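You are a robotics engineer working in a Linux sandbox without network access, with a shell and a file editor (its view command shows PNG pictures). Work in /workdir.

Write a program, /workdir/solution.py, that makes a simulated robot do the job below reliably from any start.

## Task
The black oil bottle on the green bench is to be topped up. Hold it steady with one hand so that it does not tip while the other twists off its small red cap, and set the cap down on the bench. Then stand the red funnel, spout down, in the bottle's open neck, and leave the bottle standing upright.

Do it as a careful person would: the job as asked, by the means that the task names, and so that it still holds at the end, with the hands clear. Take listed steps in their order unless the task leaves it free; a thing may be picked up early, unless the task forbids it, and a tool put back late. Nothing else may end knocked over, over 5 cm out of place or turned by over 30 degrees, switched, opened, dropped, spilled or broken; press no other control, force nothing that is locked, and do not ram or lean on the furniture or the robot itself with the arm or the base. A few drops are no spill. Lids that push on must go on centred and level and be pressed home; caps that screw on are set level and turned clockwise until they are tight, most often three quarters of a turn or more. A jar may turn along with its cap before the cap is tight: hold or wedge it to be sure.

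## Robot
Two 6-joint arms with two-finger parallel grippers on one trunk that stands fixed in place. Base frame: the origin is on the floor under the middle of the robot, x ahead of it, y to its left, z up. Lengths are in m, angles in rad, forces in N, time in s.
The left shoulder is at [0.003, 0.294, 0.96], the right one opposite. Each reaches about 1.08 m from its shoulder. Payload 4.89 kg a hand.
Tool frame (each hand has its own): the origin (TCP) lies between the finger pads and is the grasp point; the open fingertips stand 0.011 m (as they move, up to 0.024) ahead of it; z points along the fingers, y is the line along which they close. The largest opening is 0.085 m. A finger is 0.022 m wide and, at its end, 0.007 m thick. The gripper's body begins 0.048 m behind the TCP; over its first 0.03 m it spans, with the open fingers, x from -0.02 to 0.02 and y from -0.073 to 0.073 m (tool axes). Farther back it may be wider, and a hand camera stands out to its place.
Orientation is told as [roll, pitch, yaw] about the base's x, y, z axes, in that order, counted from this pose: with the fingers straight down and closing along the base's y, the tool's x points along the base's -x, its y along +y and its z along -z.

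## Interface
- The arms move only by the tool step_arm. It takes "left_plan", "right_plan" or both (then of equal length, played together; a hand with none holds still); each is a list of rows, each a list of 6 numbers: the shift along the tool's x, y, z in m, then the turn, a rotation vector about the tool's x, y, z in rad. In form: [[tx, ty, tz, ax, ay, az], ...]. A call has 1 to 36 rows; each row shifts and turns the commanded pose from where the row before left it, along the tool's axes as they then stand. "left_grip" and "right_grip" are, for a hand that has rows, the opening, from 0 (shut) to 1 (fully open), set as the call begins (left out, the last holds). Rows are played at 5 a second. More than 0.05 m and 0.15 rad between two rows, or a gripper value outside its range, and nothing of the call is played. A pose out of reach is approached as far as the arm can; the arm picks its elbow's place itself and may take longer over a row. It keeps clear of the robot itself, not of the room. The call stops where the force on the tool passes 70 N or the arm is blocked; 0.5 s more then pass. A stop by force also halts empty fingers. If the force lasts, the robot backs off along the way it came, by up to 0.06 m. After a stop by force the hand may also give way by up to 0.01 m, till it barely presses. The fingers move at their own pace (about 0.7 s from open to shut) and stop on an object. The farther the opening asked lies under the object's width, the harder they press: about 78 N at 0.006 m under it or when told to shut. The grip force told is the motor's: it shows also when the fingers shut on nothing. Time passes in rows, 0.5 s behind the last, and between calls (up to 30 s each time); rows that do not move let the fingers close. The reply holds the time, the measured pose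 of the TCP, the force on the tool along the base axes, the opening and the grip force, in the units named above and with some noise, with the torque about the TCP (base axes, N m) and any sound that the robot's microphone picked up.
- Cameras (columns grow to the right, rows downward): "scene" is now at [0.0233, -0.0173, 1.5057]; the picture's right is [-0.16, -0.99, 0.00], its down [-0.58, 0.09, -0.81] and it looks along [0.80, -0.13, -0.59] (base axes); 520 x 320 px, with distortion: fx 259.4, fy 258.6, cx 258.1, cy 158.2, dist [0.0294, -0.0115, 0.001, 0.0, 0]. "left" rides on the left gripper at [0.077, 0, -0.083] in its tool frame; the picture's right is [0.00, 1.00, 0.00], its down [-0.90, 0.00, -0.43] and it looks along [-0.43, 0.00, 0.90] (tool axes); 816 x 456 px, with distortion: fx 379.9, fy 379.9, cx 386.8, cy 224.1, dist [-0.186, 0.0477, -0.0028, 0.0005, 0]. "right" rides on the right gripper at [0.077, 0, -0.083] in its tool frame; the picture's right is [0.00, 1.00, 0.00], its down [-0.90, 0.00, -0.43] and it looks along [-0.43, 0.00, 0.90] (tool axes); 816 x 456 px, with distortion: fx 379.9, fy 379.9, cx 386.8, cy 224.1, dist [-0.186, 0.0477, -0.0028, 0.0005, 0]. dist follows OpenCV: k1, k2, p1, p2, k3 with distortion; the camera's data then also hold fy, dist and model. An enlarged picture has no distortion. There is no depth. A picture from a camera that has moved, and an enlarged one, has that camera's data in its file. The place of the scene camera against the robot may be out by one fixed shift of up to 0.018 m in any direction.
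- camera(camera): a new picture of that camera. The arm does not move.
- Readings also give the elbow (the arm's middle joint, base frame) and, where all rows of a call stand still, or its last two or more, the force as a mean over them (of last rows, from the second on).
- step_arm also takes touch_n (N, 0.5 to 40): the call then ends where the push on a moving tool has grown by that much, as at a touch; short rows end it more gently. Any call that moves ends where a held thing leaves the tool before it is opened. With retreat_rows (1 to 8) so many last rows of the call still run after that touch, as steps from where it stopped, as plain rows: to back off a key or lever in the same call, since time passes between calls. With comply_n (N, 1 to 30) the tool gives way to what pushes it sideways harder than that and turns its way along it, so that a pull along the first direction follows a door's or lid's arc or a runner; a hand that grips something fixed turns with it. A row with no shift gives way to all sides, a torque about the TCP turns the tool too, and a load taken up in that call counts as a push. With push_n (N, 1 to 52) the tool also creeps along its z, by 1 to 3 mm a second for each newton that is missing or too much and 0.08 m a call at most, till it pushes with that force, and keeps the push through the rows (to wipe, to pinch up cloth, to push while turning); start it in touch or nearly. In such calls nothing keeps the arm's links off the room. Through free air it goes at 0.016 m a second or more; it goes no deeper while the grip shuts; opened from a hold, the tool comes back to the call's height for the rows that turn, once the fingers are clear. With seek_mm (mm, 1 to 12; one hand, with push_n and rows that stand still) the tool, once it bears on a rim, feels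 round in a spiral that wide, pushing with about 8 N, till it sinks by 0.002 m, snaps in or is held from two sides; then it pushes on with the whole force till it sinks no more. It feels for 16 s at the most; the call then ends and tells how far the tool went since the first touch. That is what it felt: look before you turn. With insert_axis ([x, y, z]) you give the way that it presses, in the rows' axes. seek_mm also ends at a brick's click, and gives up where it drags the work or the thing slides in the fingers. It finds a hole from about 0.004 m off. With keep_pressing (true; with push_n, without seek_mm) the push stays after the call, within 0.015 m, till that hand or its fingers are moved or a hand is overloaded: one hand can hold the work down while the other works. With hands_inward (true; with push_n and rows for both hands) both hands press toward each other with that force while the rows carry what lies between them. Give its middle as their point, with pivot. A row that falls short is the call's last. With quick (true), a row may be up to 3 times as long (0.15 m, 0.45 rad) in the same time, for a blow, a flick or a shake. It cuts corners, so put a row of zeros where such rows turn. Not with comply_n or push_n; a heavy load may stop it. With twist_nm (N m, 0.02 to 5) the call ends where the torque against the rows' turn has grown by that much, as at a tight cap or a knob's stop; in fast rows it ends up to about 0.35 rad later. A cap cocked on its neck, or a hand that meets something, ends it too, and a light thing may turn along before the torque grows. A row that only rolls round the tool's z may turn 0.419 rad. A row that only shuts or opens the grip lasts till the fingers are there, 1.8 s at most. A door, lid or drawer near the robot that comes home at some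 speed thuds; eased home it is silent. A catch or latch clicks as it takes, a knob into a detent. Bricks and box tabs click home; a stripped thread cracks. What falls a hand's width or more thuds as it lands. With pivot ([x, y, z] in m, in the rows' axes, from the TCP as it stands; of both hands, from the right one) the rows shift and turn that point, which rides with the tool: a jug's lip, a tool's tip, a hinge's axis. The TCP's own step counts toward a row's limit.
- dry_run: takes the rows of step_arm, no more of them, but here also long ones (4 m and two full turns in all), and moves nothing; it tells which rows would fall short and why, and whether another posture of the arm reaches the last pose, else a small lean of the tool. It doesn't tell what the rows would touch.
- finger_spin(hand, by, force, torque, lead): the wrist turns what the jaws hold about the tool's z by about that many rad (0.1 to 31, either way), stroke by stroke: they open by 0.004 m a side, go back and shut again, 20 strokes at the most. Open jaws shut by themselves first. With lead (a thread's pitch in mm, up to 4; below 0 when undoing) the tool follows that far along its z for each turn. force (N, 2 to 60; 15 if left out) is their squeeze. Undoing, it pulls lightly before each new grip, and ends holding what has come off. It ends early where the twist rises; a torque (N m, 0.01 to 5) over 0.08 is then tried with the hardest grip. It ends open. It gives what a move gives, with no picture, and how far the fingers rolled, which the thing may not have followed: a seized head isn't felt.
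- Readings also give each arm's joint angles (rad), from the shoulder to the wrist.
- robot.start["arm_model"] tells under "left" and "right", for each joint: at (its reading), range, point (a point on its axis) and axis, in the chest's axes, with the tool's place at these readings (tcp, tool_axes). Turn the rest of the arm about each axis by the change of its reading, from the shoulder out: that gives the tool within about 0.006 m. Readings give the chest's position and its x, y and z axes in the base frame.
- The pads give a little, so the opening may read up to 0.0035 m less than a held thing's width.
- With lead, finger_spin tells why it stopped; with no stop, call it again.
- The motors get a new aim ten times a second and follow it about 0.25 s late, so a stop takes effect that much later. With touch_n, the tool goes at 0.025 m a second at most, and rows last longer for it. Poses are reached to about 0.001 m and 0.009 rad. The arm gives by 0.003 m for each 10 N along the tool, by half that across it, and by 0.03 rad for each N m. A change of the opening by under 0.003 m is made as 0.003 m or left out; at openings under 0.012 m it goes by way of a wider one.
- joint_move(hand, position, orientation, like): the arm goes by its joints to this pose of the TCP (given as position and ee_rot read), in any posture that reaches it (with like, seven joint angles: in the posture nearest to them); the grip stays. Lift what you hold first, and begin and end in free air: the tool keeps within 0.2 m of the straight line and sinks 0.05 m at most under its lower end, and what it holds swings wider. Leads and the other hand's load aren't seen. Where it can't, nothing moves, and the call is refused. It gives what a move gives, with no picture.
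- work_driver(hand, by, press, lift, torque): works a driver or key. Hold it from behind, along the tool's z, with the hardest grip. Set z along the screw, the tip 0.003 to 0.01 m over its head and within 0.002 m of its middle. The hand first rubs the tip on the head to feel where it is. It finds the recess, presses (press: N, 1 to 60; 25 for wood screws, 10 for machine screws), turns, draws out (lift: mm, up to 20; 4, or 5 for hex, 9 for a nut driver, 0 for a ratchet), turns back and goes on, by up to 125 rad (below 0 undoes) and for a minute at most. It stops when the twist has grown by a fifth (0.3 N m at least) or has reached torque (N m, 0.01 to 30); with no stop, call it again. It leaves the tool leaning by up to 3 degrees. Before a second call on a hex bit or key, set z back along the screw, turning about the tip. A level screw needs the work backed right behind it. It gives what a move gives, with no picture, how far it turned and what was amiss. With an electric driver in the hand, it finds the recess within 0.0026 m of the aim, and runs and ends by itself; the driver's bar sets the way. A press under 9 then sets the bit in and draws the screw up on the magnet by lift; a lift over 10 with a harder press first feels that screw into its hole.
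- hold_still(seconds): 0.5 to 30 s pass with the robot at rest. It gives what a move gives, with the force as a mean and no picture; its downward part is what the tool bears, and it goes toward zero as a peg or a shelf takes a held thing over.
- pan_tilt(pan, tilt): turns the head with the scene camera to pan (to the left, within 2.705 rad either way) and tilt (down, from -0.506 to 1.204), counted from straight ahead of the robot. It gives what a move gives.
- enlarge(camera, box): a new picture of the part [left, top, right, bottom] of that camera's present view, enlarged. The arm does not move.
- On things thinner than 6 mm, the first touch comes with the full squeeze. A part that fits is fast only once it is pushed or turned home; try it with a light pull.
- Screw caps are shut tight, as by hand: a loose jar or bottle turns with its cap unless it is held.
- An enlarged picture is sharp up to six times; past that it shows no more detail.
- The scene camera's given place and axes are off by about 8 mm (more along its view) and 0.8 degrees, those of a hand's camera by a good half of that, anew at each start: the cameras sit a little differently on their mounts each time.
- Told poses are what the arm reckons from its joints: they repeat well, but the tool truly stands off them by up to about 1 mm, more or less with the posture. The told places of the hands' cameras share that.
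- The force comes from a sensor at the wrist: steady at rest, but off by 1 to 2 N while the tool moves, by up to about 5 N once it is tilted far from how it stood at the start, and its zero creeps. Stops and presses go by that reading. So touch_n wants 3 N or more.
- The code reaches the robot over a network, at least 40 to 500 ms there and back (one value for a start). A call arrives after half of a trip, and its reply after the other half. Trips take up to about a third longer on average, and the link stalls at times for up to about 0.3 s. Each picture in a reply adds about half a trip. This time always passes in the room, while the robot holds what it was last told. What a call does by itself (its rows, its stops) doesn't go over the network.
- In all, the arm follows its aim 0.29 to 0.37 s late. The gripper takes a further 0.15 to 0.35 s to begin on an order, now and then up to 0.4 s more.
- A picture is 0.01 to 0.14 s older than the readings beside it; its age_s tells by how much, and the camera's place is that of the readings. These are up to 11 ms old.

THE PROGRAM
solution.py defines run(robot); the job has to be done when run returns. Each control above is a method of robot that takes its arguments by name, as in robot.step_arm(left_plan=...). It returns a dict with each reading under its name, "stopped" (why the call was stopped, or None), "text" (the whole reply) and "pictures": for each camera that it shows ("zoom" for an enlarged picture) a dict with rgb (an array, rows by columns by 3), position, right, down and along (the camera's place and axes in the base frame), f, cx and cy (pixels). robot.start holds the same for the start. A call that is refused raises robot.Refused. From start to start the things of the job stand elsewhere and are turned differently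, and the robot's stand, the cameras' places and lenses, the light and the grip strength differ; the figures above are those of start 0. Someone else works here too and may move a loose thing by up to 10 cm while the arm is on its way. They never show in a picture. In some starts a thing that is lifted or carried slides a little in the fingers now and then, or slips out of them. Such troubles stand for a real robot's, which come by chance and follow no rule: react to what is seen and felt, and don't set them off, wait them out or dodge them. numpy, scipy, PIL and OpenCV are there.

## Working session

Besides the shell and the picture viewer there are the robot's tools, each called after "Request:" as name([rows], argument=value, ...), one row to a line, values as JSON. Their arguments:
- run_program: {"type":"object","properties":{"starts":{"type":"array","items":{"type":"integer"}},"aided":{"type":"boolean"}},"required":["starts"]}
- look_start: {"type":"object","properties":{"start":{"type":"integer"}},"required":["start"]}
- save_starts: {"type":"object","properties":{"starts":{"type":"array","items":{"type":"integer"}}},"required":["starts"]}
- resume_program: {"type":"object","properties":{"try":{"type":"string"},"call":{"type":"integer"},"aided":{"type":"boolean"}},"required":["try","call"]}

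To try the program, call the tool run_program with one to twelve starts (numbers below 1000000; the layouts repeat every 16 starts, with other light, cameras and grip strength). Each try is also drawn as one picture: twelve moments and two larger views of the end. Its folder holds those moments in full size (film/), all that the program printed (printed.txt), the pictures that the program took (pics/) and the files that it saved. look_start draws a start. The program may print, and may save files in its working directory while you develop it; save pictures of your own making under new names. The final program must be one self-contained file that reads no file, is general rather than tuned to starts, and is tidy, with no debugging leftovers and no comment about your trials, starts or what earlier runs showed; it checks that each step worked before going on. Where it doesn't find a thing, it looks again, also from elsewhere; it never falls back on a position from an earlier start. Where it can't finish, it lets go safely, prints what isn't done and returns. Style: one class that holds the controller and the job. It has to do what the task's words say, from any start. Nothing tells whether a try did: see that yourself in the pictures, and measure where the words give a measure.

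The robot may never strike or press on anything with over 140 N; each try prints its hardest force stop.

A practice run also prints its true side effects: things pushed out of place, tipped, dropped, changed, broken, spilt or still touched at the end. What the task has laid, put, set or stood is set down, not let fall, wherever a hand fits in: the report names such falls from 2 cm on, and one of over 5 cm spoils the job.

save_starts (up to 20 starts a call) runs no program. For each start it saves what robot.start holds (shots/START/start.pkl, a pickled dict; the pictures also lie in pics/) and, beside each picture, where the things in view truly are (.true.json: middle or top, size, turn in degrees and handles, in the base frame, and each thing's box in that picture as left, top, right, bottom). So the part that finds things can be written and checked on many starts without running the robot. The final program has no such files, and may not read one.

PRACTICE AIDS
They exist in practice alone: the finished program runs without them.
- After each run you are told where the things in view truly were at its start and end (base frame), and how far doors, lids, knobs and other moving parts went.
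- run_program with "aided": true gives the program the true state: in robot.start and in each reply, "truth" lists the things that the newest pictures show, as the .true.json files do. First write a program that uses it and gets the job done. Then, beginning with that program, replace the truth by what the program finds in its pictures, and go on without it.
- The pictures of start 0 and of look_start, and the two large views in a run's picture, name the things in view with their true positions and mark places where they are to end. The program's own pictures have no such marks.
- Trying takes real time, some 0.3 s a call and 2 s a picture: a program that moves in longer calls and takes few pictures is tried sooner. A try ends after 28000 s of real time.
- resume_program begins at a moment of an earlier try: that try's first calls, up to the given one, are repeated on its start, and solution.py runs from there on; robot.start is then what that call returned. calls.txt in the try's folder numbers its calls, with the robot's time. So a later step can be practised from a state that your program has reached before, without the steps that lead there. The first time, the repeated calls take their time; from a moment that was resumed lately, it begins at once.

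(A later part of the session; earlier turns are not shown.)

```bash
cd /workdir; wc -l dev/main.py; sed -n 1,420p dev/main.py
```

```text
1093 dev/main.py
"""Open the oil bottle and stand the funnel in its neck.

The right hand holds the bottle while the left one twists the cap off and sets it down.
The right hand then takes the funnel by its spout, turns it over and lowers it into the neck.
Things are located by fitting their outlines to the pictures of the two hand cameras.
"""
import itertools
import warnings
from types import SimpleNamespace

import cv2
import numpy as np
from scipy.optimize import minimize
from scipy.spatial.transform import Rotation

HANDS = ("left", "right")
OTHER = {"left": "right", "right": "left"}
UP = np.array([0.0, 0.0, 1.0])
FINGERS_DOWN = np.diag([-1.0, 1.0, -1.0])
BENCH = 0.85
TURNING_HEIGHT = BENCH + 0.17
BENCH_X = np.arange(0.5, 1.3, 0.005)
BENCH_Y = np.arange(-0.7, 0.8, 0.005)

# The left arm; the right one is its mirror image.
ARM_BASE = np.array([0.06, 0.42, 0.96])
UPPER_ARM, FOREARM, WRIST_OFFSET, WRIST_LINK, TOOL_LENGTH = 0.425, 0.392, 0.134, 0.1, 0.242
FULL_STRETCH, EASY_STRETCH = 0.808, 0.79
FULL_BEND, EASY_BEND, ROLL_LIMIT = (0.15, 2.55), (0.3, 2.28), 3.03
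OPEN = 0.085
CAMERA_PLACE = np.array([0.077, 0.0, -0.083])
CAMERA_TILT = 0.445
# Palm, body, camera and wrist as boxes (lowest and highest corner) in the tool frame.
HAND_BOXES = np.array([
    [[-0.020, -0.040, -0.080], [0.020, 0.040, -0.048]],
    [[-0.040, -0.050, -0.190], [0.040, 0.050, -0.078]],
    [[0.040, -0.022, -0.115], [0.097, 0.022, -0.074]],
    [[-0.055, -0.055, -0.300], [0.055, 0.055, -0.190]]])
# Edges of a finger pad (start, end, brighter side), with y counted from the pad's face.
PAD_EDGES = np.array([
    [[11.0, 1.4, -24.0], [11.0, 1.4, 6.0], [0, 1, 0]],
    [[11.0, 6.7, -24.0], [11.0, 6.7, 1.0], [0, -1, 0]],
    [[11.0, 0.0, -24.0], [11.0, 0.0, 6.0], [-1, 0, 0]],
    [[-10.8, 0.0, -20.0], [-10.8, 0.0, 6.0], [-1, 0, 0]],
    [[-9.0, 0.0, -26.4], [9.0, 0.0, -26.4], [0, 0, 1]],
    [[-6.0, 0.0, 10.9], [6.0, 0.0, 10.9], [0, 0, 1]]]) / 1000

BOTTLE_WIDTH, NECK_TOP = 0.056, 0.223
CAP_WIDTH, CAP_HEIGHT, CAP_SEAT = 0.039, 0.0225, 0.203
FUNNEL_HEIGHT, FUNNEL_RADIUS, FUNNEL_SEAT = 0.125, 0.08, 0.067
SPOUT_GRIP, SPOUT_WIDTH = 0.089, 0.018


def unit(v):
    return np.asarray(v, float) / np.linalg.norm(v)


def distance(a, b):
    return float(np.linalg.norm(np.subtract(a, b)))


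def rotation(vector):
    return cv2.Rodrigues(np.asarray(vector, float))[0]


def rotation_vector(R):
    return Rotation.from_matrix(R).as_rotvec()


def yaw(angle):
    return rotation(angle * UP)


def wrap(angle):
    return (angle + np.pi) % (2 * np.pi) - np.pi


def ramp(x, zero, one):
    return np.clip((x - zero) / (one - zero), 0, 1)


def aim(heading, dip, roll=0.0):
    """Tool axes that point to heading and dip below level; at roll 0 the camera is on top."""
    z = np.array([np.cos(heading) * np.cos(dip), np.sin(heading) * np.cos(dip), -np.sin(dip)])
    y = np.array([np.sin(heading), -np.cos(heading), 0.0])
    return np.column_stack([np.cross(y, z), y, z]) @ yaw(roll)


def frame(p, R):
    return SimpleNamespace(p=np.asarray(p, float), R=R)


def compose(outer, inner):
    return frame(outer.p + outer.R @ inner.p, outer.R @ inner.R)


def inverse(pose):
    return frame(-pose.R.T @ pose.p, pose.R.T)


def raised(pose, height):
    return frame(pose.p + height * UP, pose.R)


def drawn_back(pose, length):
    return frame(pose.p - length * pose.R[:, 2], pose.R)


def between(start, end, step, turn):
    """Evenly spaced poses that lead from start (left out) to end."""
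    swing = rotation_vector(start.R.T @ end.R)
    count = int(np.ceil(max(distance(start.p, end.p) / step, np.linalg.norm(swing) / turn, 1)))
    return [frame(start.p + (end.p - start.p) * part, start.R @ rotation(swing * part))
            for part in np.arange(1, count + 1) / count]


def solve_arm(hand, pose, posture):
    """Joint angles, stretch and first wrist joint; posture -1 has the wrist flipped over."""
    mirror = np.diag([1.0, 1.0 if hand == "left" else -1.0, 1.0])
    x, _, z = (mirror @ pose.R).T
    wrist = mirror @ pose.p - TOOL_LENGTH * z - ARM_BASE
    offset = min(WRIST_OFFSET / np.hypot(*wrist[:2]), 1.0)
    swing = np.arctan2(wrist[1], wrist[0]) + np.arcsin(offset)
    outward = np.array([np.cos(swing), np.sin(swing), 0.0])
    normal = np.array([-outward[1], outward[0], 0.0])
    link = posture * np.cross(z, normal)
    bend = np.arctan2(posture * np.linalg.norm(link), -z @ normal)
    link /= np.linalg.norm(link) + 1e-12
    wrist -= WRIST_LINK * link
    stretch = np.hypot(wrist @ outward, wrist[2])
    cosine = (stretch ** 2 - UPPER_ARM ** 2 - FOREARM ** 2) / (2 * UPPER_ARM * FOREARM)
    elbow = np.arccos(np.clip(cosine, -1, 1))
    shoulder = (np.arctan2(wrist @ outward, wrist[2])
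                - np.arctan2(FOREARM * np.sin(elbow), UPPER_ARM + FOREARM * np.cos(elbow)))
    pitch = 1.8 + wrap(shoulder + elbow + np.pi / 2 - np.arctan2(link @ outward, link[2]) - 1.8)
    roll = np.arctan2(np.cross(link, x) @ z, -link @ x)
    return SimpleNamespace(joints=[-swing, shoulder, 0.0, elbow, pitch, bend, roll],
                           stretch=stretch, wrist=mirror @ (wrist + ARM_BASE))


def finger_boxes(gap):
    """Pads and their linkages as boxes in the tool frame."""
    half, ahead = gap / 2, 0.013 * np.sqrt(max(1 - gap / OPEN, 0))
    boxes = np.array([[[-0.012, half, -0.030], [0.012, half + 0.014, 0.012 + ahead]],
                      [[-0.020, half - 0.005, -0.075], [0.020, half + 0.032, ahead - 0.026]]])
    return np.concatenate([boxes, np.sort(boxes * [1, -1, 1], axis=1)])


def lowest(boxes, pose):
    return pose.p[2] + (boxes * pose.R[2]).min(axis=1).sum(axis=1).min()


def box_points(box, pose, count=2):
    grid = np.meshgrid(*np.linspace(*box, count).T)
    return np.reshape(grid, (3, -1)).T @ pose.R.T + pose.p


def section(height, half_length, half_width=None, corner=None):
    """A level circle, or a rectangle with rounded corners."""
    half_width = half_width or half_length
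    corner = corner or half_width
    angles = (np.arange(24) + 0.5) * np.pi / 12
    outward = np.column_stack([np.cos(angles), np.sin(angles)])
    flat = corner * outward + np.sign(outward) * [half_length - corner, half_width - corner]
    return np.column_stack([flat, np.full(len(flat), height)])


def loft(colour, *sections):
    """A shape: a list of convex pieces, each with its colour, that join the sections."""
    return [(colour, np.vstack([section(*low), section(*high)]))
            for low, high in zip(sections, sections[1:])]


def placed(shape, pose):
    return [(colour, points @ pose.R.T + pose.p) for colour, points in shape]


def surface(pieces):
    """Points spread over the sides of lofted pieces."""
    points = []
    for _, piece in pieces:
        low, high = np.split(piece, 2)
        rings = np.linspace(low, high, 2 + int(distance(low[0], high[0]) / 0.02))
        points.append(np.linspace(rings, np.roll(rings, 1, axis=1), 4)[:3].reshape(-1, 3))
    return np.unique(np.round(np.vstack(points) / 0.005), axis=0) * 0.005


BODY = loft("black", (0.001, 0.0565, 0.0265, 0.018), (0.136, 0.0565, 0.0265, 0.018),
            (0.155, 0.0555, 0.025, 0.0165), (0.17, 0.042, 0.022, 0.02), (0.185, 0.027, 0.021),
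            (0.196, 0.0155))
SHUT_BOTTLE = BODY + loft("red", (CAP_SEAT, CAP_WIDTH / 2), (CAP_SEAT + CAP_HEIGHT, CAP_WIDTH / 2))
OPEN_BOTTLE = BODY + loft("black", (0.196, 0.0165), (NECK_TOP, 0.0165))
CAP = loft("red", (0.0, CAP_WIDTH / 2), (CAP_HEIGHT, CAP_WIDTH / 2))
FUNNEL = loft("red", (0.0, 0.0575), (0.004, 0.0575), (0.072, 0.008), (FUNNEL_HEIGHT, 0.0062))
BOTTLE_POINTS = surface(OPEN_BOTTLE)


def standing(x, y, heading=0.0):
    return frame([x, y, BENCH], yaw(heading))


def lying(x, y, heading):
    """The funnel resting on its rim and the tip of its spout, which points to heading."""
    R = aim(heading, 0.39)
    return frame(np.array([x, y, BENCH + 0.04]) - 0.035 * R[:, 2], R)


def seated(bottle, sink=0.0, nod=0.0, lean=0.0):
    """The funnel sitting in the bottle's neck."""
    neck = frame(bottle.p + (NECK_TOP - sink) * UP, FINGERS_DOWN @ rotation([nod, lean, 0.0]))
    return drawn_back(neck, FUNNEL_SEAT)


def project(view, points):
    local = (points - view.origin) @ view.axes.T
    pixels = view.focal * local[..., :2] / np.maximum(local[..., 2:], 0.01) + view.centre
    return np.clip(pixels, -4000, 4000)


def sample(image, pixels):
    pixels = pixels.astype(np.float32)
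    return cv2.remap(image, pixels[..., 0], pixels[..., 1], cv2.INTER_LINEAR)


def fill(mask, pixels, value):
    cv2.fillConvexPoly(mask, cv2.convexHull((pixels * 16).astype(np.int32)), value, cv2.LINE_8, 4)


def blank(view, points):
    """Take the outline of the points, and a little more, out of what the view shows."""
    if ((points - view.origin) @ view.axes[2]).min() > 0.01:
        pixels = np.vstack([project(view, points) + nudge
                            for nudge in itertools.product((-3, 3), repeat=2)])
        for image in (view.seen, *view.evidence.values()):
            fill(image, pixels, 0)


def outlines(view, pieces, margin=0):
    """For each colour, the pixels that the pieces cover within a window of the view."""
    pixels = [project(view, points) for _, points in pieces]
    corners, size = np.vstack(pixels), view.seen.shape[::-1]
    low = np.clip(corners.min(0) - margin, 0, size).astype(int)
    high = np.clip(corners.max(0) + margin + 2, 0, size).astype(int)
    masks = {}
    if (high > low).all():
        for (colour, _), outline in zip(pieces, pixels):
            mask = masks.setdefault(colour, np.zeros((high - low)[::-1], np.uint8))
            fill(mask, outline - low, 1)
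    return masks, np.s_[low[1]:high[1], low[0]:high[0]]


def support(views, pieces):
    """Sum of the evidence for the pieces' colours inside their outlines."""
    total = 0.0
    for view in views:
        masks, window = outlines(view, pieces)
        total += sum(cv2.mean(view.evidence[colour][window], mask)[0] * cv2.countNonZero(mask)
                     for colour, mask in masks.items())
    return total


def coverage(views, pieces):
    """Share of the right colour inside the outlines, and its share just outside them."""
    hits, areas = np.zeros(2), np.zeros(2)
    for view in views:
        masks, window = outlines(view, pieces, margin=10)
        for colour, mask in masks.items():
            rim = cv2.dilate(mask, np.ones((15, 15))) - cv2.dilate(mask, np.ones((5, 5)))
            zones = np.array([mask, rim]) * view.seen[window]
            hits += (zones * view.colours[colour][window]).sum(axis=(1, 2))
            areas += zones.sum(axis=(1, 2))
    return hits / areas if areas.min() > 150 else np.zeros(2)


def climb(score, start, steps):
    """The parameters near start at which score is highest."""
    best = np.array(start, float)
    simplex = np.vstack([np.zeros(len(best)), np.eye(len(best))]) - 0.25
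    for scale in np.outer([1.0, 0.3], steps):
        found = minimize(lambda u: -score(best + u * scale), simplex[0], method="Nelder-Mead",
                         options={"initial_simplex": simplex, "xatol": 0.05, "fatol": np.inf})
        best = best + found.x * scale
    return best


def fit(views, shape, pose_of, starts, steps):
    """The pose, among those that pose_of(*parameters) gives, whose outline matches best."""
    def score(parameters):
        return support(views, placed(shape, pose_of(*parameters)))

    pose = pose_of(*max((climb(score, start, steps) for start in starts), key=score))
    pose.cover, outside = coverage(views, placed(shape, pose))
    pose.contrast = pose.cover - outside
    return pose


def clearest(fits, least):
    return max((pose for pose in fits if pose.contrast > least), key=lambda pose: pose.contrast,
               default=None)


def likely_places(views, probes, count):
    """Places on the bench above which the views show the probes' colours at their heights."""
    x, y = np.meshgrid(BENCH_X, BENCH_Y, indexing="ij")
    merit = sum(sample(cv2.blur(view.evidence[colour], (9, 9)),
                       project(view, np.dstack([x, y, np.full_like(x, BENCH + height)])))
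                for view in views for colour, height in probes)
    merit = cv2.blur(merit, (3, 3))
    for _ in range(count):
        best = np.unravel_index(merit.argmax(), merit.shape)
        if merit[best] <= 0:
            return
        yield x[best], y[best]
        merit[np.hypot(x - x[best], y - y[best]) < 0.07] = 0


class OilBottleJob:
    """Controller and job. A step that can't be done raises RuntimeError."""

    def __init__(self, robot):
        self.robot = robot
        self.state = robot.start
        self.mount = {hand: np.zeros(3) for hand in HANDS}
        self.load = dict.fromkeys(HANDS)
        self.bottle_shape = SHUT_BOTTLE
        self.bottle = self.funnel = self.cap = None
        self.measured_foot = self.room = None

    # ---- The job ----

    def run(self):
        steps = [(self.prepare, "find the bottle and the funnel"),
                 (self.hold_bottle, "hold the bottle"),
                 (self.twist_cap_off, "twist the cap off"),
                 (self.set_cap_down, "set the cap down"),
                 (self.seat_funnel, "stand the funnel in the neck")]
        for index, (step, _) in enumerate(steps):
            try:
                step()
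            except (RuntimeError, self.robot.Refused) as reason:
                self.let_go()
                print(f"Not done: {', '.join(name for _, name in steps[index:])} ({reason}).")
                return
        print("Done: the cap is on the bench and the funnel stands in the upright bottle.")

    def prepare(self):
        self.travel("left", self.lookout("left"))
        self.set_posture("right", -1)
        for hand in HANDS:
            self.calibrate(hand, [self.robot.start["pictures"][hand], self.picture(hand)])
        self.survey()

    def hold_bottle(self):
        """Get the bottle into the right hand, standing where both arms can work on it."""
        self.set_posture("right", -1)
        self.measured_foot = None
        for _ in range(8):
            grip, shift = self.plan_bottle()
            hand = grip.hand
            if self.close_in(grip, lambda: self.track_bottle(self.look(*HANDS)), self.bottle):
                held = self.squeeze(hand, grip.width)
                if held and shift is not None:
                    held = self.carry_bottle(hand, shift)
                    self.set_gap(hand, grip.width + 0.012)
                    held = held and grip.steadies and self.squeeze(hand, grip.width)
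                if held and self.track_bottle(self.look(*HANDS)):
                    return
            self.withdraw(hand)
            self.survey()
        raise RuntimeError("the bottle could not be gripped")

    def carry_bottle(self, hand, shift):
        """Lift the bottle just off the bench, shift and turn it, and stand it down again."""
        start, grip = self.pose(hand), compose(inverse(self.bottle), self.pose(hand))
        path = [compose(pose, grip) for pose in self.bottle_path(shift)]
        carried = (self.move(hand, raised(start, 0.008), step=0.004)
                   and self.follow(hand, [raised(pose, 0.008) for pose in path]))
        here = self.pose(hand)
        self.move(hand, raised(here, start.p[2] - here.p[2] - 0.004), step=0.003, touch_n=6)
        self.bottle = compose(frame([*here.p[:2], start.p[2]], here.R), inverse(grip))
        return carried

    def twist_cap_off(self):
        R = aim(np.arctan2(*(self.bottle.p - ARM_BASE)[1::-1]), np.pi / 2, np.pi)
        top = (CAP_SEAT + CAP_HEIGHT - 0.001) * UP
        for torque in (2.0, 2.5, 3.0, 4.0, 5.0):
            if not self.holds("right", BOTTLE_WIDTH):
                raise RuntimeError("the hold on the bottle was lost")
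            self.travel("left", frame(self.bottle.p + top + 0.042 * UP, R))
            for _ in range(2):
                if not self.centre_on_cap():
                    if self.measured_foot is None:
                        raise RuntimeError("the cap is not to be seen on the bottle")
                    self.bottle_shape = OPEN_BOTTLE
                    return
                self.move("left", frame(self.bottle.p + top, R), step=0.008, touch_n=8)
            self.call("finger_spin", hand="left", by=-7.5, force=40, torque=torque, lead=-3)
            if self.holds("left", CAP_WIDTH) and self.lift_cap():
                self.bottle_shape = OPEN_BOTTLE
                return
            self.set_gap("left", OPEN)
            self.move("left", frame(self.bottle.p + top + 0.042 * UP, self.pose("left").R))
        raise RuntimeError("the cap did not come off")

    def lift_cap(self):
        here = self.pose("left")
        if self.move("left", raised(here, 0.035), step=0.007, touch_n=10) and self.laden("left"):
            self.load["left"] = SimpleNamespace(
                shape=CAP, pose=frame([0, 0, CAP_HEIGHT], FINGERS_DOWN),
                rest=frame([*here.p[:2], BENCH + CAP_HEIGHT], here.R))
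        return self.load["left"] is not None

    def set_cap_down(self):
        """Set the cap down; if it slips out on the way, pick it up and set it down anew."""
        for _ in range(4):
            placed_well = self.load["left"] and self.put_down("left")
            self.withdraw("right")
            if placed_well and self.track_cap():
                return
            self.cap = self.search(self.find_cap, "cap")
```

```bash
cd /workdir; sed -n 420,800p dev/main.py
```

```text
            self.cap = self.search(self.find_cap, "cap")
            grip = self.plan_cap_grip()
            if grip is None:
                print("The cap slipped out and rests on the bench where no hand gets at it.")
                return
            if self.close_in(grip, self.track_cap, self.cap) and self.grasp(grip, CAP):
                self.cap = None
                self.lift_cap()
            if not self.load["left"]:
                self.withdraw("left")
        raise RuntimeError("the cap keeps slipping")

    def seat_funnel(self):
        self.survey()
        for _ in range(8):
            self.set_posture("right", -1 if self.funnel.R[2, 2] > 0.5 else 1)
            grip = self.plan_funnel_grip()
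            goal = self.plan_insertion(self.bottle, inverse(grip.pose))
            if goal is None:
                self.hold_bottle()
            else:
                backdrop = self.watch_neck(goal)
                if self.close_in(grip, self.track_funnel, self.funnel) and self.grasp(grip, FUNNEL):
                    self.funnel = None
                    if not (self.turn_over(goal) and self.insert_funnel(goal, backdrop)):
                        self.put_down("right")
            self.withdraw("right")
            self.survey()
            if self.funnel.p[2] > BENCH + NECK_TOP:
                return
        raise RuntimeError("the funnel does not stand in the neck")

    def turn_over(self, goal):
        """Lift the funnel and turn its spout down, low over an open part of the bench."""
        here, spot = self.pose("right"), self.plan_put_down("right")
        self.load["right"].rest = spot
        turned = self.rolled("right", raised(spot, TURNING_HEIGHT - spot.p[2]),
                             0.85 * self.roll("right", goal))
        return (self.move("right", raised(here, 0.065), step=0.015)
                and self.travel("right", turned, step=0.03))

    def insert_funnel(self, goal, backdrop):
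        """Lower the spout into the neck and let go; False if the funnel is still in hand."""
        load, stop = self.load["right"], drawn_back(raised(goal, 0.04), 0.08)
        for _ in range(8):
            if not (self.travel("right", stop, step=0.03) and self.track_insertion(backdrop)):
                return False
            goal = self.plan_insertion(self.bottle, load.pose, goal)
            if goal is None:
                return False
            stop = raised(goal, 0.04)
            if distance(stop.p, self.pose("right").p) > 0.005:
                continue
            self.move("right", raised(goal, 0.035))
            self.move("right", goal, step=0.004, touch_n=4)
            if self.track_insertion(backdrop) and self.spout_is_in_neck():
                for gap in (0.021, 0.027, 0.035, 0.045, 0.055, 0.065, 0.075, OPEN):
                    self.set_gap("right", gap)
                self.load["right"], self.funnel = None, seated(self.bottle)
                return True
            self.measured_foot = None
            self.move("right", stop, step=0.01)
        return False

    def spout_is_in_neck(self):
        funnel = compose(self.pose("right"), self.load["right"].pose)
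        tip = drawn_back(funnel, -FUNNEL_HEIGHT).p - self.bottle.p
        return np.hypot(*tip[:2]) < 0.01 and tip[2] < NECK_TOP - 0.005

    def let_go(self):
        """Set down what is held and take both hands away, as far as that can be done."""
        for hand in HANDS:
            try:
                if self.load[hand]:
                    self.put_down(hand)
                self.withdraw(hand)
            except (RuntimeError, self.robot.Refused) as reason:
                print(f"The {hand} hand could not be cleared ({reason}).")

    # ---- Handling ----

    def close_in(self, grip, track, thing):
        """Approach a grip in stages, looking at each; False if the thing has been moved."""
        for back, allowed in ((0.13, 0.02), (0.065, 0.012), (0.0, 0.009)):
            go = self.travel if back > 0.1 else self.move
            if not go(grip.hand, drawn_back(compose(thing, grip.pose), back), step=0.03):
                return False
            before, thing = thing, track()
            if thing is None or distance(thing.p, before.p) > allowed:
                return False
        return self.move(grip.hand, compose(thing, grip.pose), step=0.005)

    def squeeze(self, hand, width):
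        self.set_gap(hand, width + 0.005)
        self.set_gap(hand, width - 0.009)
        return self.holds(hand, width)

    def holds(self, hand, width):
        return abs(self.gap(hand) - width) < 0.007 and self.state[hand + "_grasp_force"] > 5

    def laden(self, hand):
        return 0.006 < self.gap(hand) and self.state[hand + "_grasp_force"] > 5

    def grasp(self, grip, shape):
        """Shut the hand on the cap or the funnel's spout, and note what it then carries."""
        self.set_gap(grip.hand, grip.width + 0.012)
        self.set_gap(grip.hand, 0.0)
        held = self.laden(grip.hand) and self.gap(grip.hand) < grip.width + 0.006
        if held:
            self.load[grip.hand] = SimpleNamespace(shape=shape, pose=inverse(grip.pose),
                                                   rest=self.pose(grip.hand))
        return held

    def put_down(self, hand):
        """Set the load on a free part of the bench; False if it left the hand before."""
        load = self.load[hand]
        if self.laden(hand):
            spot = self.plan_put_down(hand)
            stops = [raised(spot, 0.045)]
            if load.shape is FUNNEL:
                stops.insert(0, self.rolled(hand, raised(spot, TURNING_HEIGHT - spot.p[2]),
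                                            0.85 * self.roll(hand, self.pose(hand))))
            if all(self.travel(hand, stop, step=0.03) for stop in stops):
                self.move(hand, raised(spot, -0.02), step=0.004, touch_n=4)
            elif self.laden(hand):
                raise RuntimeError("the way to the bench is blocked")
        landed = self.laden(hand)
        if landed and load.shape is CAP:
            self.cap = standing(*self.pose(hand).p[:2])
        self.load[hand] = None
        self.set_gap(hand, self.gap(hand) + 0.008)
        self.withdraw(hand)
        return landed

    def withdraw(self, hand):
        """Open the hand and draw it back from what it is near."""
        if self.gap(hand) < OPEN - 0.003:
            self.set_gap(hand, OPEN)
        here = self.pose(hand)
        back = here.R[:, 2] * [1, 1, here.R[2, 2] < 0]
        if self.clearance(hand, here, self.obstacles()) < 0.06:
            self.move(hand, frame(here.p - 0.11 * back, here.R), step=0.02)

    # ---- Planning ----

    def lookout(self, hand, offset=(0.0, 0.0, 0.0)):
        """A pose from which the hand's camera overlooks the bench."""
        side = 1 if hand == "left" else -1
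        place = (np.array([0.45, 0.25, 1.4]) + offset) * [1, side, 1]
        return self.camera_pose(hand, place, -0.1 * side, 0.75 if self.posture(hand) > 0 else 0.92)

    def camera_pose(self, hand, place, heading, dip):
        if self.posture(hand) > 0:
            R = aim(heading, dip + CAMERA_TILT, np.pi)
        else:
            R = aim(heading, dip - CAMERA_TILT)
        return frame(place - R @ CAMERA_PLACE, R)

    def watch_neck(self, insertion):
        """Aim the left camera at the neck from the side; tell which pixels are red already."""
        across = np.arctan2(insertion.R[1, 2], insertion.R[0, 2]) - np.pi / 2
        target = self.bottle.p + 0.3 * UP - 0.03 * insertion.R[:, 2]
        for turn, dip in itertools.product((0.0, 0.2, 0.4, 0.6, 0.8), (0.6, 0.45)):
            place = target - 0.32 * aim(across + turn, dip)[:, 2]
            pose = self.camera_pose("left", place, across + turn, dip)
            if self.reaches("left", pose) and self.travel("left", pose):
                red = self.view("left").colours["red"] > 0.3
                return cv2.dilate(red.astype(np.uint8), np.ones((5, 5))) > 0
        raise RuntimeError("the neck can't be watched")

    def bottle_grips(self):
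        """Grips in the bottle's frame: those that steady it first, then those that move it."""
        kinds = [("right", 0.0, 0.0, 0.02, 0.1)]
        kinds += [("left", dip, np.pi, 0.03, 0.118) for dip in (0.7, 0.5, 0.9)]
        kinds += [("right", dip, 0.0, 0.035, 0.115) for dip in (0.3, 0.55)]
        for (hand, dip, roll, short, height), end in itertools.product(kinds, (0.0, np.pi)):
            pose = frame(yaw(end) @ [-short, 0.0, height], aim(end, dip, roll))
            yield SimpleNamespace(hand=hand, pose=pose, width=BOTTLE_WIDTH, steadies=dip == 0)
        for heading in np.arange(12 if self.bottle_shape is SHUT_BOTTLE else 0) * np.pi / 6:
            pose = frame((CAP_SEAT + 0.014) * UP, aim(heading, 0.5, np.pi))
            yield SimpleNamespace(hand="left", pose=pose, width=CAP_WIDTH, steadies=False)

    def bottle_path(self, shift, step=0.015):
        """The bottle's poses along a shift (x, y, turn)."""
        count = int(np.ceil(max(np.hypot(*shift[:2]) / step, abs(shift[2]) / (5 * step), 1)))
        return [frame(self.bottle.p + [x, y, 0.0], yaw(turn) @ self.bottle.R)
                for x, y, turn in np.linspace(np.zeros(3), shift, count + 1)[1:]]

    def plan_bottle(self):
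        """A grip, and the least shift (None if none is needed) that makes the job possible."""
        funnel = surface(placed(FUNNEL, self.funnel))
        grips = [grip for grip in self.bottle_grips()
                 if self.can_grip(grip.hand, compose(self.bottle, grip.pose), funnel)]
        holds = [grip for grip in self.bottle_grips() if grip.steadies]
        for grip in grips:
            if grip.steadies and self.workable(self.bottle, grip, funnel, FULL_STRETCH - 0.005):
                return grip, None
        offsets = [(x, y) for x in np.arange(-15, 8) * 0.02 for y in np.arange(-15, 20) * 0.02
                   if self.cap_in_reach(self.bottle.p + [x, y, 0.0], EASY_STRETCH)
                   and self.room_at(self.bottle.p + [x, y, 0.0]) > 0.05]
        shifts = sorted(((x, y, turn) for x, y in offsets for turn in np.arange(-12, 13) * 0.22),
                        key=lambda shift: np.hypot(*shift[:2]) + 0.06 * abs(shift[2]))
        for grip in grips:
            for shift in shifts:
                path = self.bottle_path(shift, step=0.05)
                if (self.reaches(grip.hand, compose(path[-1], grip.pose), EASY_STRETCH)
                        and any(self.workable(path[-1], hold, funnel, EASY_STRETCH)
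                                for hold in ([grip] if grip.steadies else holds))
                        and self.can_carry(grip, path, funnel)):
                    return grip, shift
        raise RuntimeError("the bottle can't be brought to where both hands reach it")

    def cap_in_reach(self, foot, stretch):
        above = frame(foot + (CAP_SEAT + CAP_HEIGHT + 0.04) * UP, FINGERS_DOWN)
        return solve_arm("left", above, 1).stretch < stretch

    def workable(self, bottle, hold, funnel, stretch):
        """Whether a bottle standing so can be held, opened and given the funnel."""
        return (self.cap_in_reach(bottle.p, stretch)
                and distance(bottle.p, self.funnel.p) > 0.17
                and self.can_grip("right", compose(bottle, hold.pose), funnel, stretch)
                and self.plan_insertion(bottle, inverse(self.spout_grip()),
                                        stretch=stretch, margin=0.016) is not None)

    def can_grip(self, hand, pose, obstacles, stretch=FULL_STRETCH):
        """Whether the open hand can come to the pose along its fingers."""
        return all(self.reaches(hand, drawn_back(pose, back), stretch)
                   and self.clearance(hand, drawn_back(pose, back), obstacles) > 0.018
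                   for back in (0.0, 0.065, 0.13))

    def can_carry(self, grip, path, funnel):
        def room(bottle):
            return min(self.room_at(bottle.p + along * bottle.R[:, 0]) for along in (-0.03, 0.03))

        poses = [compose(bottle, grip.pose) for bottle in path]
        return (room(path[-1]) > 0.065
                and min(map(room, path)) > min(0.045, room(self.bottle) - 0.005)
                and self.passable(grip.hand, [compose(self.bottle, grip.pose)] + poses)
                and all(self.clearance(grip.hand, pose, funnel) > 0.018 for pose in poses))

    def plan_cap_grip(self):
        obstacles = self.obstacles(without=CAP)
        for dip, heading in itertools.product((np.pi / 2, 1.2, 0.9), (0.0, -0.8, 0.8, -1.5, 1.5)):
            grip = frame((0.026 + 0.003 * np.cos(dip)) * UP, aim(heading, dip, np.pi))
            if self.can_grip("left", compose(self.cap, grip), obstacles):
                return SimpleNamespace(hand="left", pose=grip, width=CAP_WIDTH)
        return None

    @staticmethod
    def spout_grip(heading=0.0, dip=0.1, ahead=0.008):
        """A grip on the spout, in the funnel's frame, with the camera on the tip's side."""
        R = aim(heading, dip)
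        return frame(SPOUT_GRIP * UP - ahead * R[:, 2], R)

    def plan_funnel_grip(self):
        obstacles, options = self.obstacles(without=FUNNEL), []
        for heading, dip, ahead in itertools.product(np.arange(48) * np.pi / 24,
                                                     (0.1, -0.1, -0.3), (0.008, 0.012)):
            grip = self.spout_grip(heading, dip, ahead)
            pose = compose(self.funnel, grip)
            fingers = np.concatenate([finger_boxes(OPEN), finger_boxes(SPOUT_WIDTH)])
            if (lowest(fingers, pose) > BENCH + 0.002 and self.can_grip("right", pose, obstacles)):
                bend = solve_arm("right", pose, self.posture("right")).joints[5]
                room = min(self.clearance("right", pose, obstacles), 0.1)
                cost = abs(abs(bend) - np.pi / 2) - 15 * room - 10 * dip + 50 * ahead
                options.append((cost, grip))
        if not options:
            raise RuntimeError("the funnel's spout is out of reach")
        grip = min(options, key=lambda option: option[0])[1]
        return SimpleNamespace(hand="right", pose=grip, width=SPOUT_WIDTH)

    def plan_insertion(self, bottle, in_hand, former=None, stretch=FULL_STRETCH, margin=0.006):
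        """The tool pose that has the funnel's tip in the neck, or None if there is none."""
        axis = in_hand.R[:, 2]
        tip = in_hand.p + FUNNEL_HEIGHT * axis
        depth = min(tip[0] - 0.015, 0.03)
        if depth < 0.007:
            return None
        body = BOTTLE_POINTS @ bottle.R.T + bottle.p
        upright = np.arctan2(axis[2], axis[0])
        best, least = None, np.inf
        headings = np.arange(-3, 16) * 0.1
        for heading, (lean, twist) in itertools.product(headings, (
                (0.0, 0.0), (0.0, 0.06), (0.0, -0.06), (0.0, 0.12), (0.0, -0.12), (0.12, 0.12),
                (0.12, -0.12))):
            R = aim(heading, upright + lean, np.pi + twist)
            cost = np.hypot(lean, twist)
            if former is not None:
                change = np.linalg.norm(rotation_vector(former.R.T @ R))
                cost += 0.5 * change if change < 0.6 else np.inf
            pose = frame(bottle.p + (NECK_TOP - depth) * UP - R @ tip, R)
            if cost < least and all(self.reaches("right", stop, stretch) for stop in (
                    pose, raised(pose, 0.04), drawn_back(raised(pose, 0.04), 0.08))):
                room = self.clearance("right", pose, body, HAND_BOXES)
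                cost += 10 * max(0.025 - room, 0)
                if room > margin and cost < least:
                    best, least = pose, cost
        return best

    def plan_put_down(self, hand):
        """A tool pose, near to where the load was taken, that rests it on open bench."""
        rest, obstacles = self.load[hand].rest, self.obstacles()
        spots = [frame(rest.p + [x, y, 0.0], rest.R)
                 for x, y in itertools.product(np.arange(-15, 16) * 0.02, repeat=2)]
        if hand == "left":
            spots = [spot for spot in spots if spot.p[1] > self.bottle.p[1] + 0.1
                     or self.pose("right").p[2] > BENCH + 0.3]
        spots.sort(key=lambda spot: distance(spot.p, rest.p) - 3 * min(self.room_at(spot.p), 0.11))
        for spot in spots:
            stops = spot, raised(spot, TURNING_HEIGHT - spot.p[2])
            if self.room_at(spot.p) > 0.06 and all(
                    self.reaches(hand, stop) and self.clearance(hand, stop, obstacles) > 0.05
                    for stop in stops):
                return spot
        raise RuntimeError("there is no free place on the bench")

    def reaches(self, hand, pose, stretch=FULL_STRETCH, bends=EASY_BEND):
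        arm = solve_arm(hand, pose, self.posture(hand))
        pitch, bend, roll = arm.joints[4:]
        return (0.25 < arm.stretch < stretch and -1.1 < pitch < 4.7 and abs(roll) < ROLL_LIMIT
                and bends[0] < abs(bend) < bends[1] and arm.wrist[2] > BENCH + 0.1)

    def passable(self, hand, poses):
        """Whether the arm can run through the poses without its wrist having to jump."""
        joints = [solve_arm(hand, pose, self.posture(hand)).joints for pose in poses]
        return (all(self.reaches(hand, pose, FULL_STRETCH + 0.005, FULL_BEND) for pose in poses[1:])
                and np.abs(np.diff(joints, axis=0)).max() < 1.0)

    def obstacles(self, without=None):
        things = [(self.bottle_shape, self.bottle), (CAP, self.cap), (FUNNEL, self.funnel)]
        return np.vstack([np.zeros((1, 3))] + [surface(placed(shape, pose)) for shape, pose in things
                                               if pose is not None and shape is not without])

    def clearance(self, hand, pose, points, boxes=None):
        """Distance of the hand (open, unless boxes are given) and its wrist from the points."""
        if boxes is None:
            boxes = np.concatenate([HAND_BOXES, finger_boxes(OPEN)])
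        local = ((points - pose.p) @ pose.R)[:, None]
        outside = np.maximum(np.maximum(boxes[:, 0] - local, local - boxes[:, 1]), 0)
        wrist = solve_arm(hand, pose, self.posture(hand)).wrist
        return min(np.sqrt((outside ** 2).sum(2).min()),
                   np.linalg.norm(points - wrist, axis=1).min() - 0.075,
                   np.inf if lowest(HAND_BOXES, pose) > BENCH + 0.015 else 0.0)

    def room_at(self, point):
        """Radius of the bare bench around a point."""
        row, column = np.searchsorted(BENCH_X, point[0]), np.searchsorted(BENCH_Y, point[1])
        room = self.room[min(row, len(BENCH_X) - 1), min(column, len(BENCH_Y) - 1)]
        if self.funnel is not None:
            room = min(room, distance(self.funnel.p[:2], point[:2]) - FUNNEL_RADIUS)
        return room

    # ---- Moving ----

    def call(self, control, **arguments):
        self.state = getattr(self.robot, control)(**arguments)
        return self.state

    def pose(self, hand):
        turn = Rotation.from_euler("xyz", self.state[hand + "_ee_rot"]).as_matrix()
        return frame(self.state[hand + "_position"], turn @ FINGERS_DOWN)

    def gap(self, hand):
        return self.state[hand + "_finger_gap"]

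    def posture(self, hand):
        return 1 if self.state[hand + "_joint angles"][5] > 0 else -1

    def hand_boxes(self, hand):
        return np.concatenate([HAND_BOXES, finger_boxes(self.gap(hand))])

    def set_gap(self, hand, gap):
        self.call("step_arm", **{hand + "_plan": [[0.0] * 6],
                                 hand + "_grip": float(np.clip(gap / OPEN, 0, 1))})

    def rows(self, hand, poses):
        steps = [compose(inverse(a), b) for a, b in zip([self.pose(hand)] + poses, poses)]
        return {hand + "_plan": [np.r_[step.p, rotation_vector(step.R)].tolist() for step in steps]}

    def follow(self, hand, poses, **options):
        """Run through closely spaced poses; False if the hand stopped short of the last."""
```

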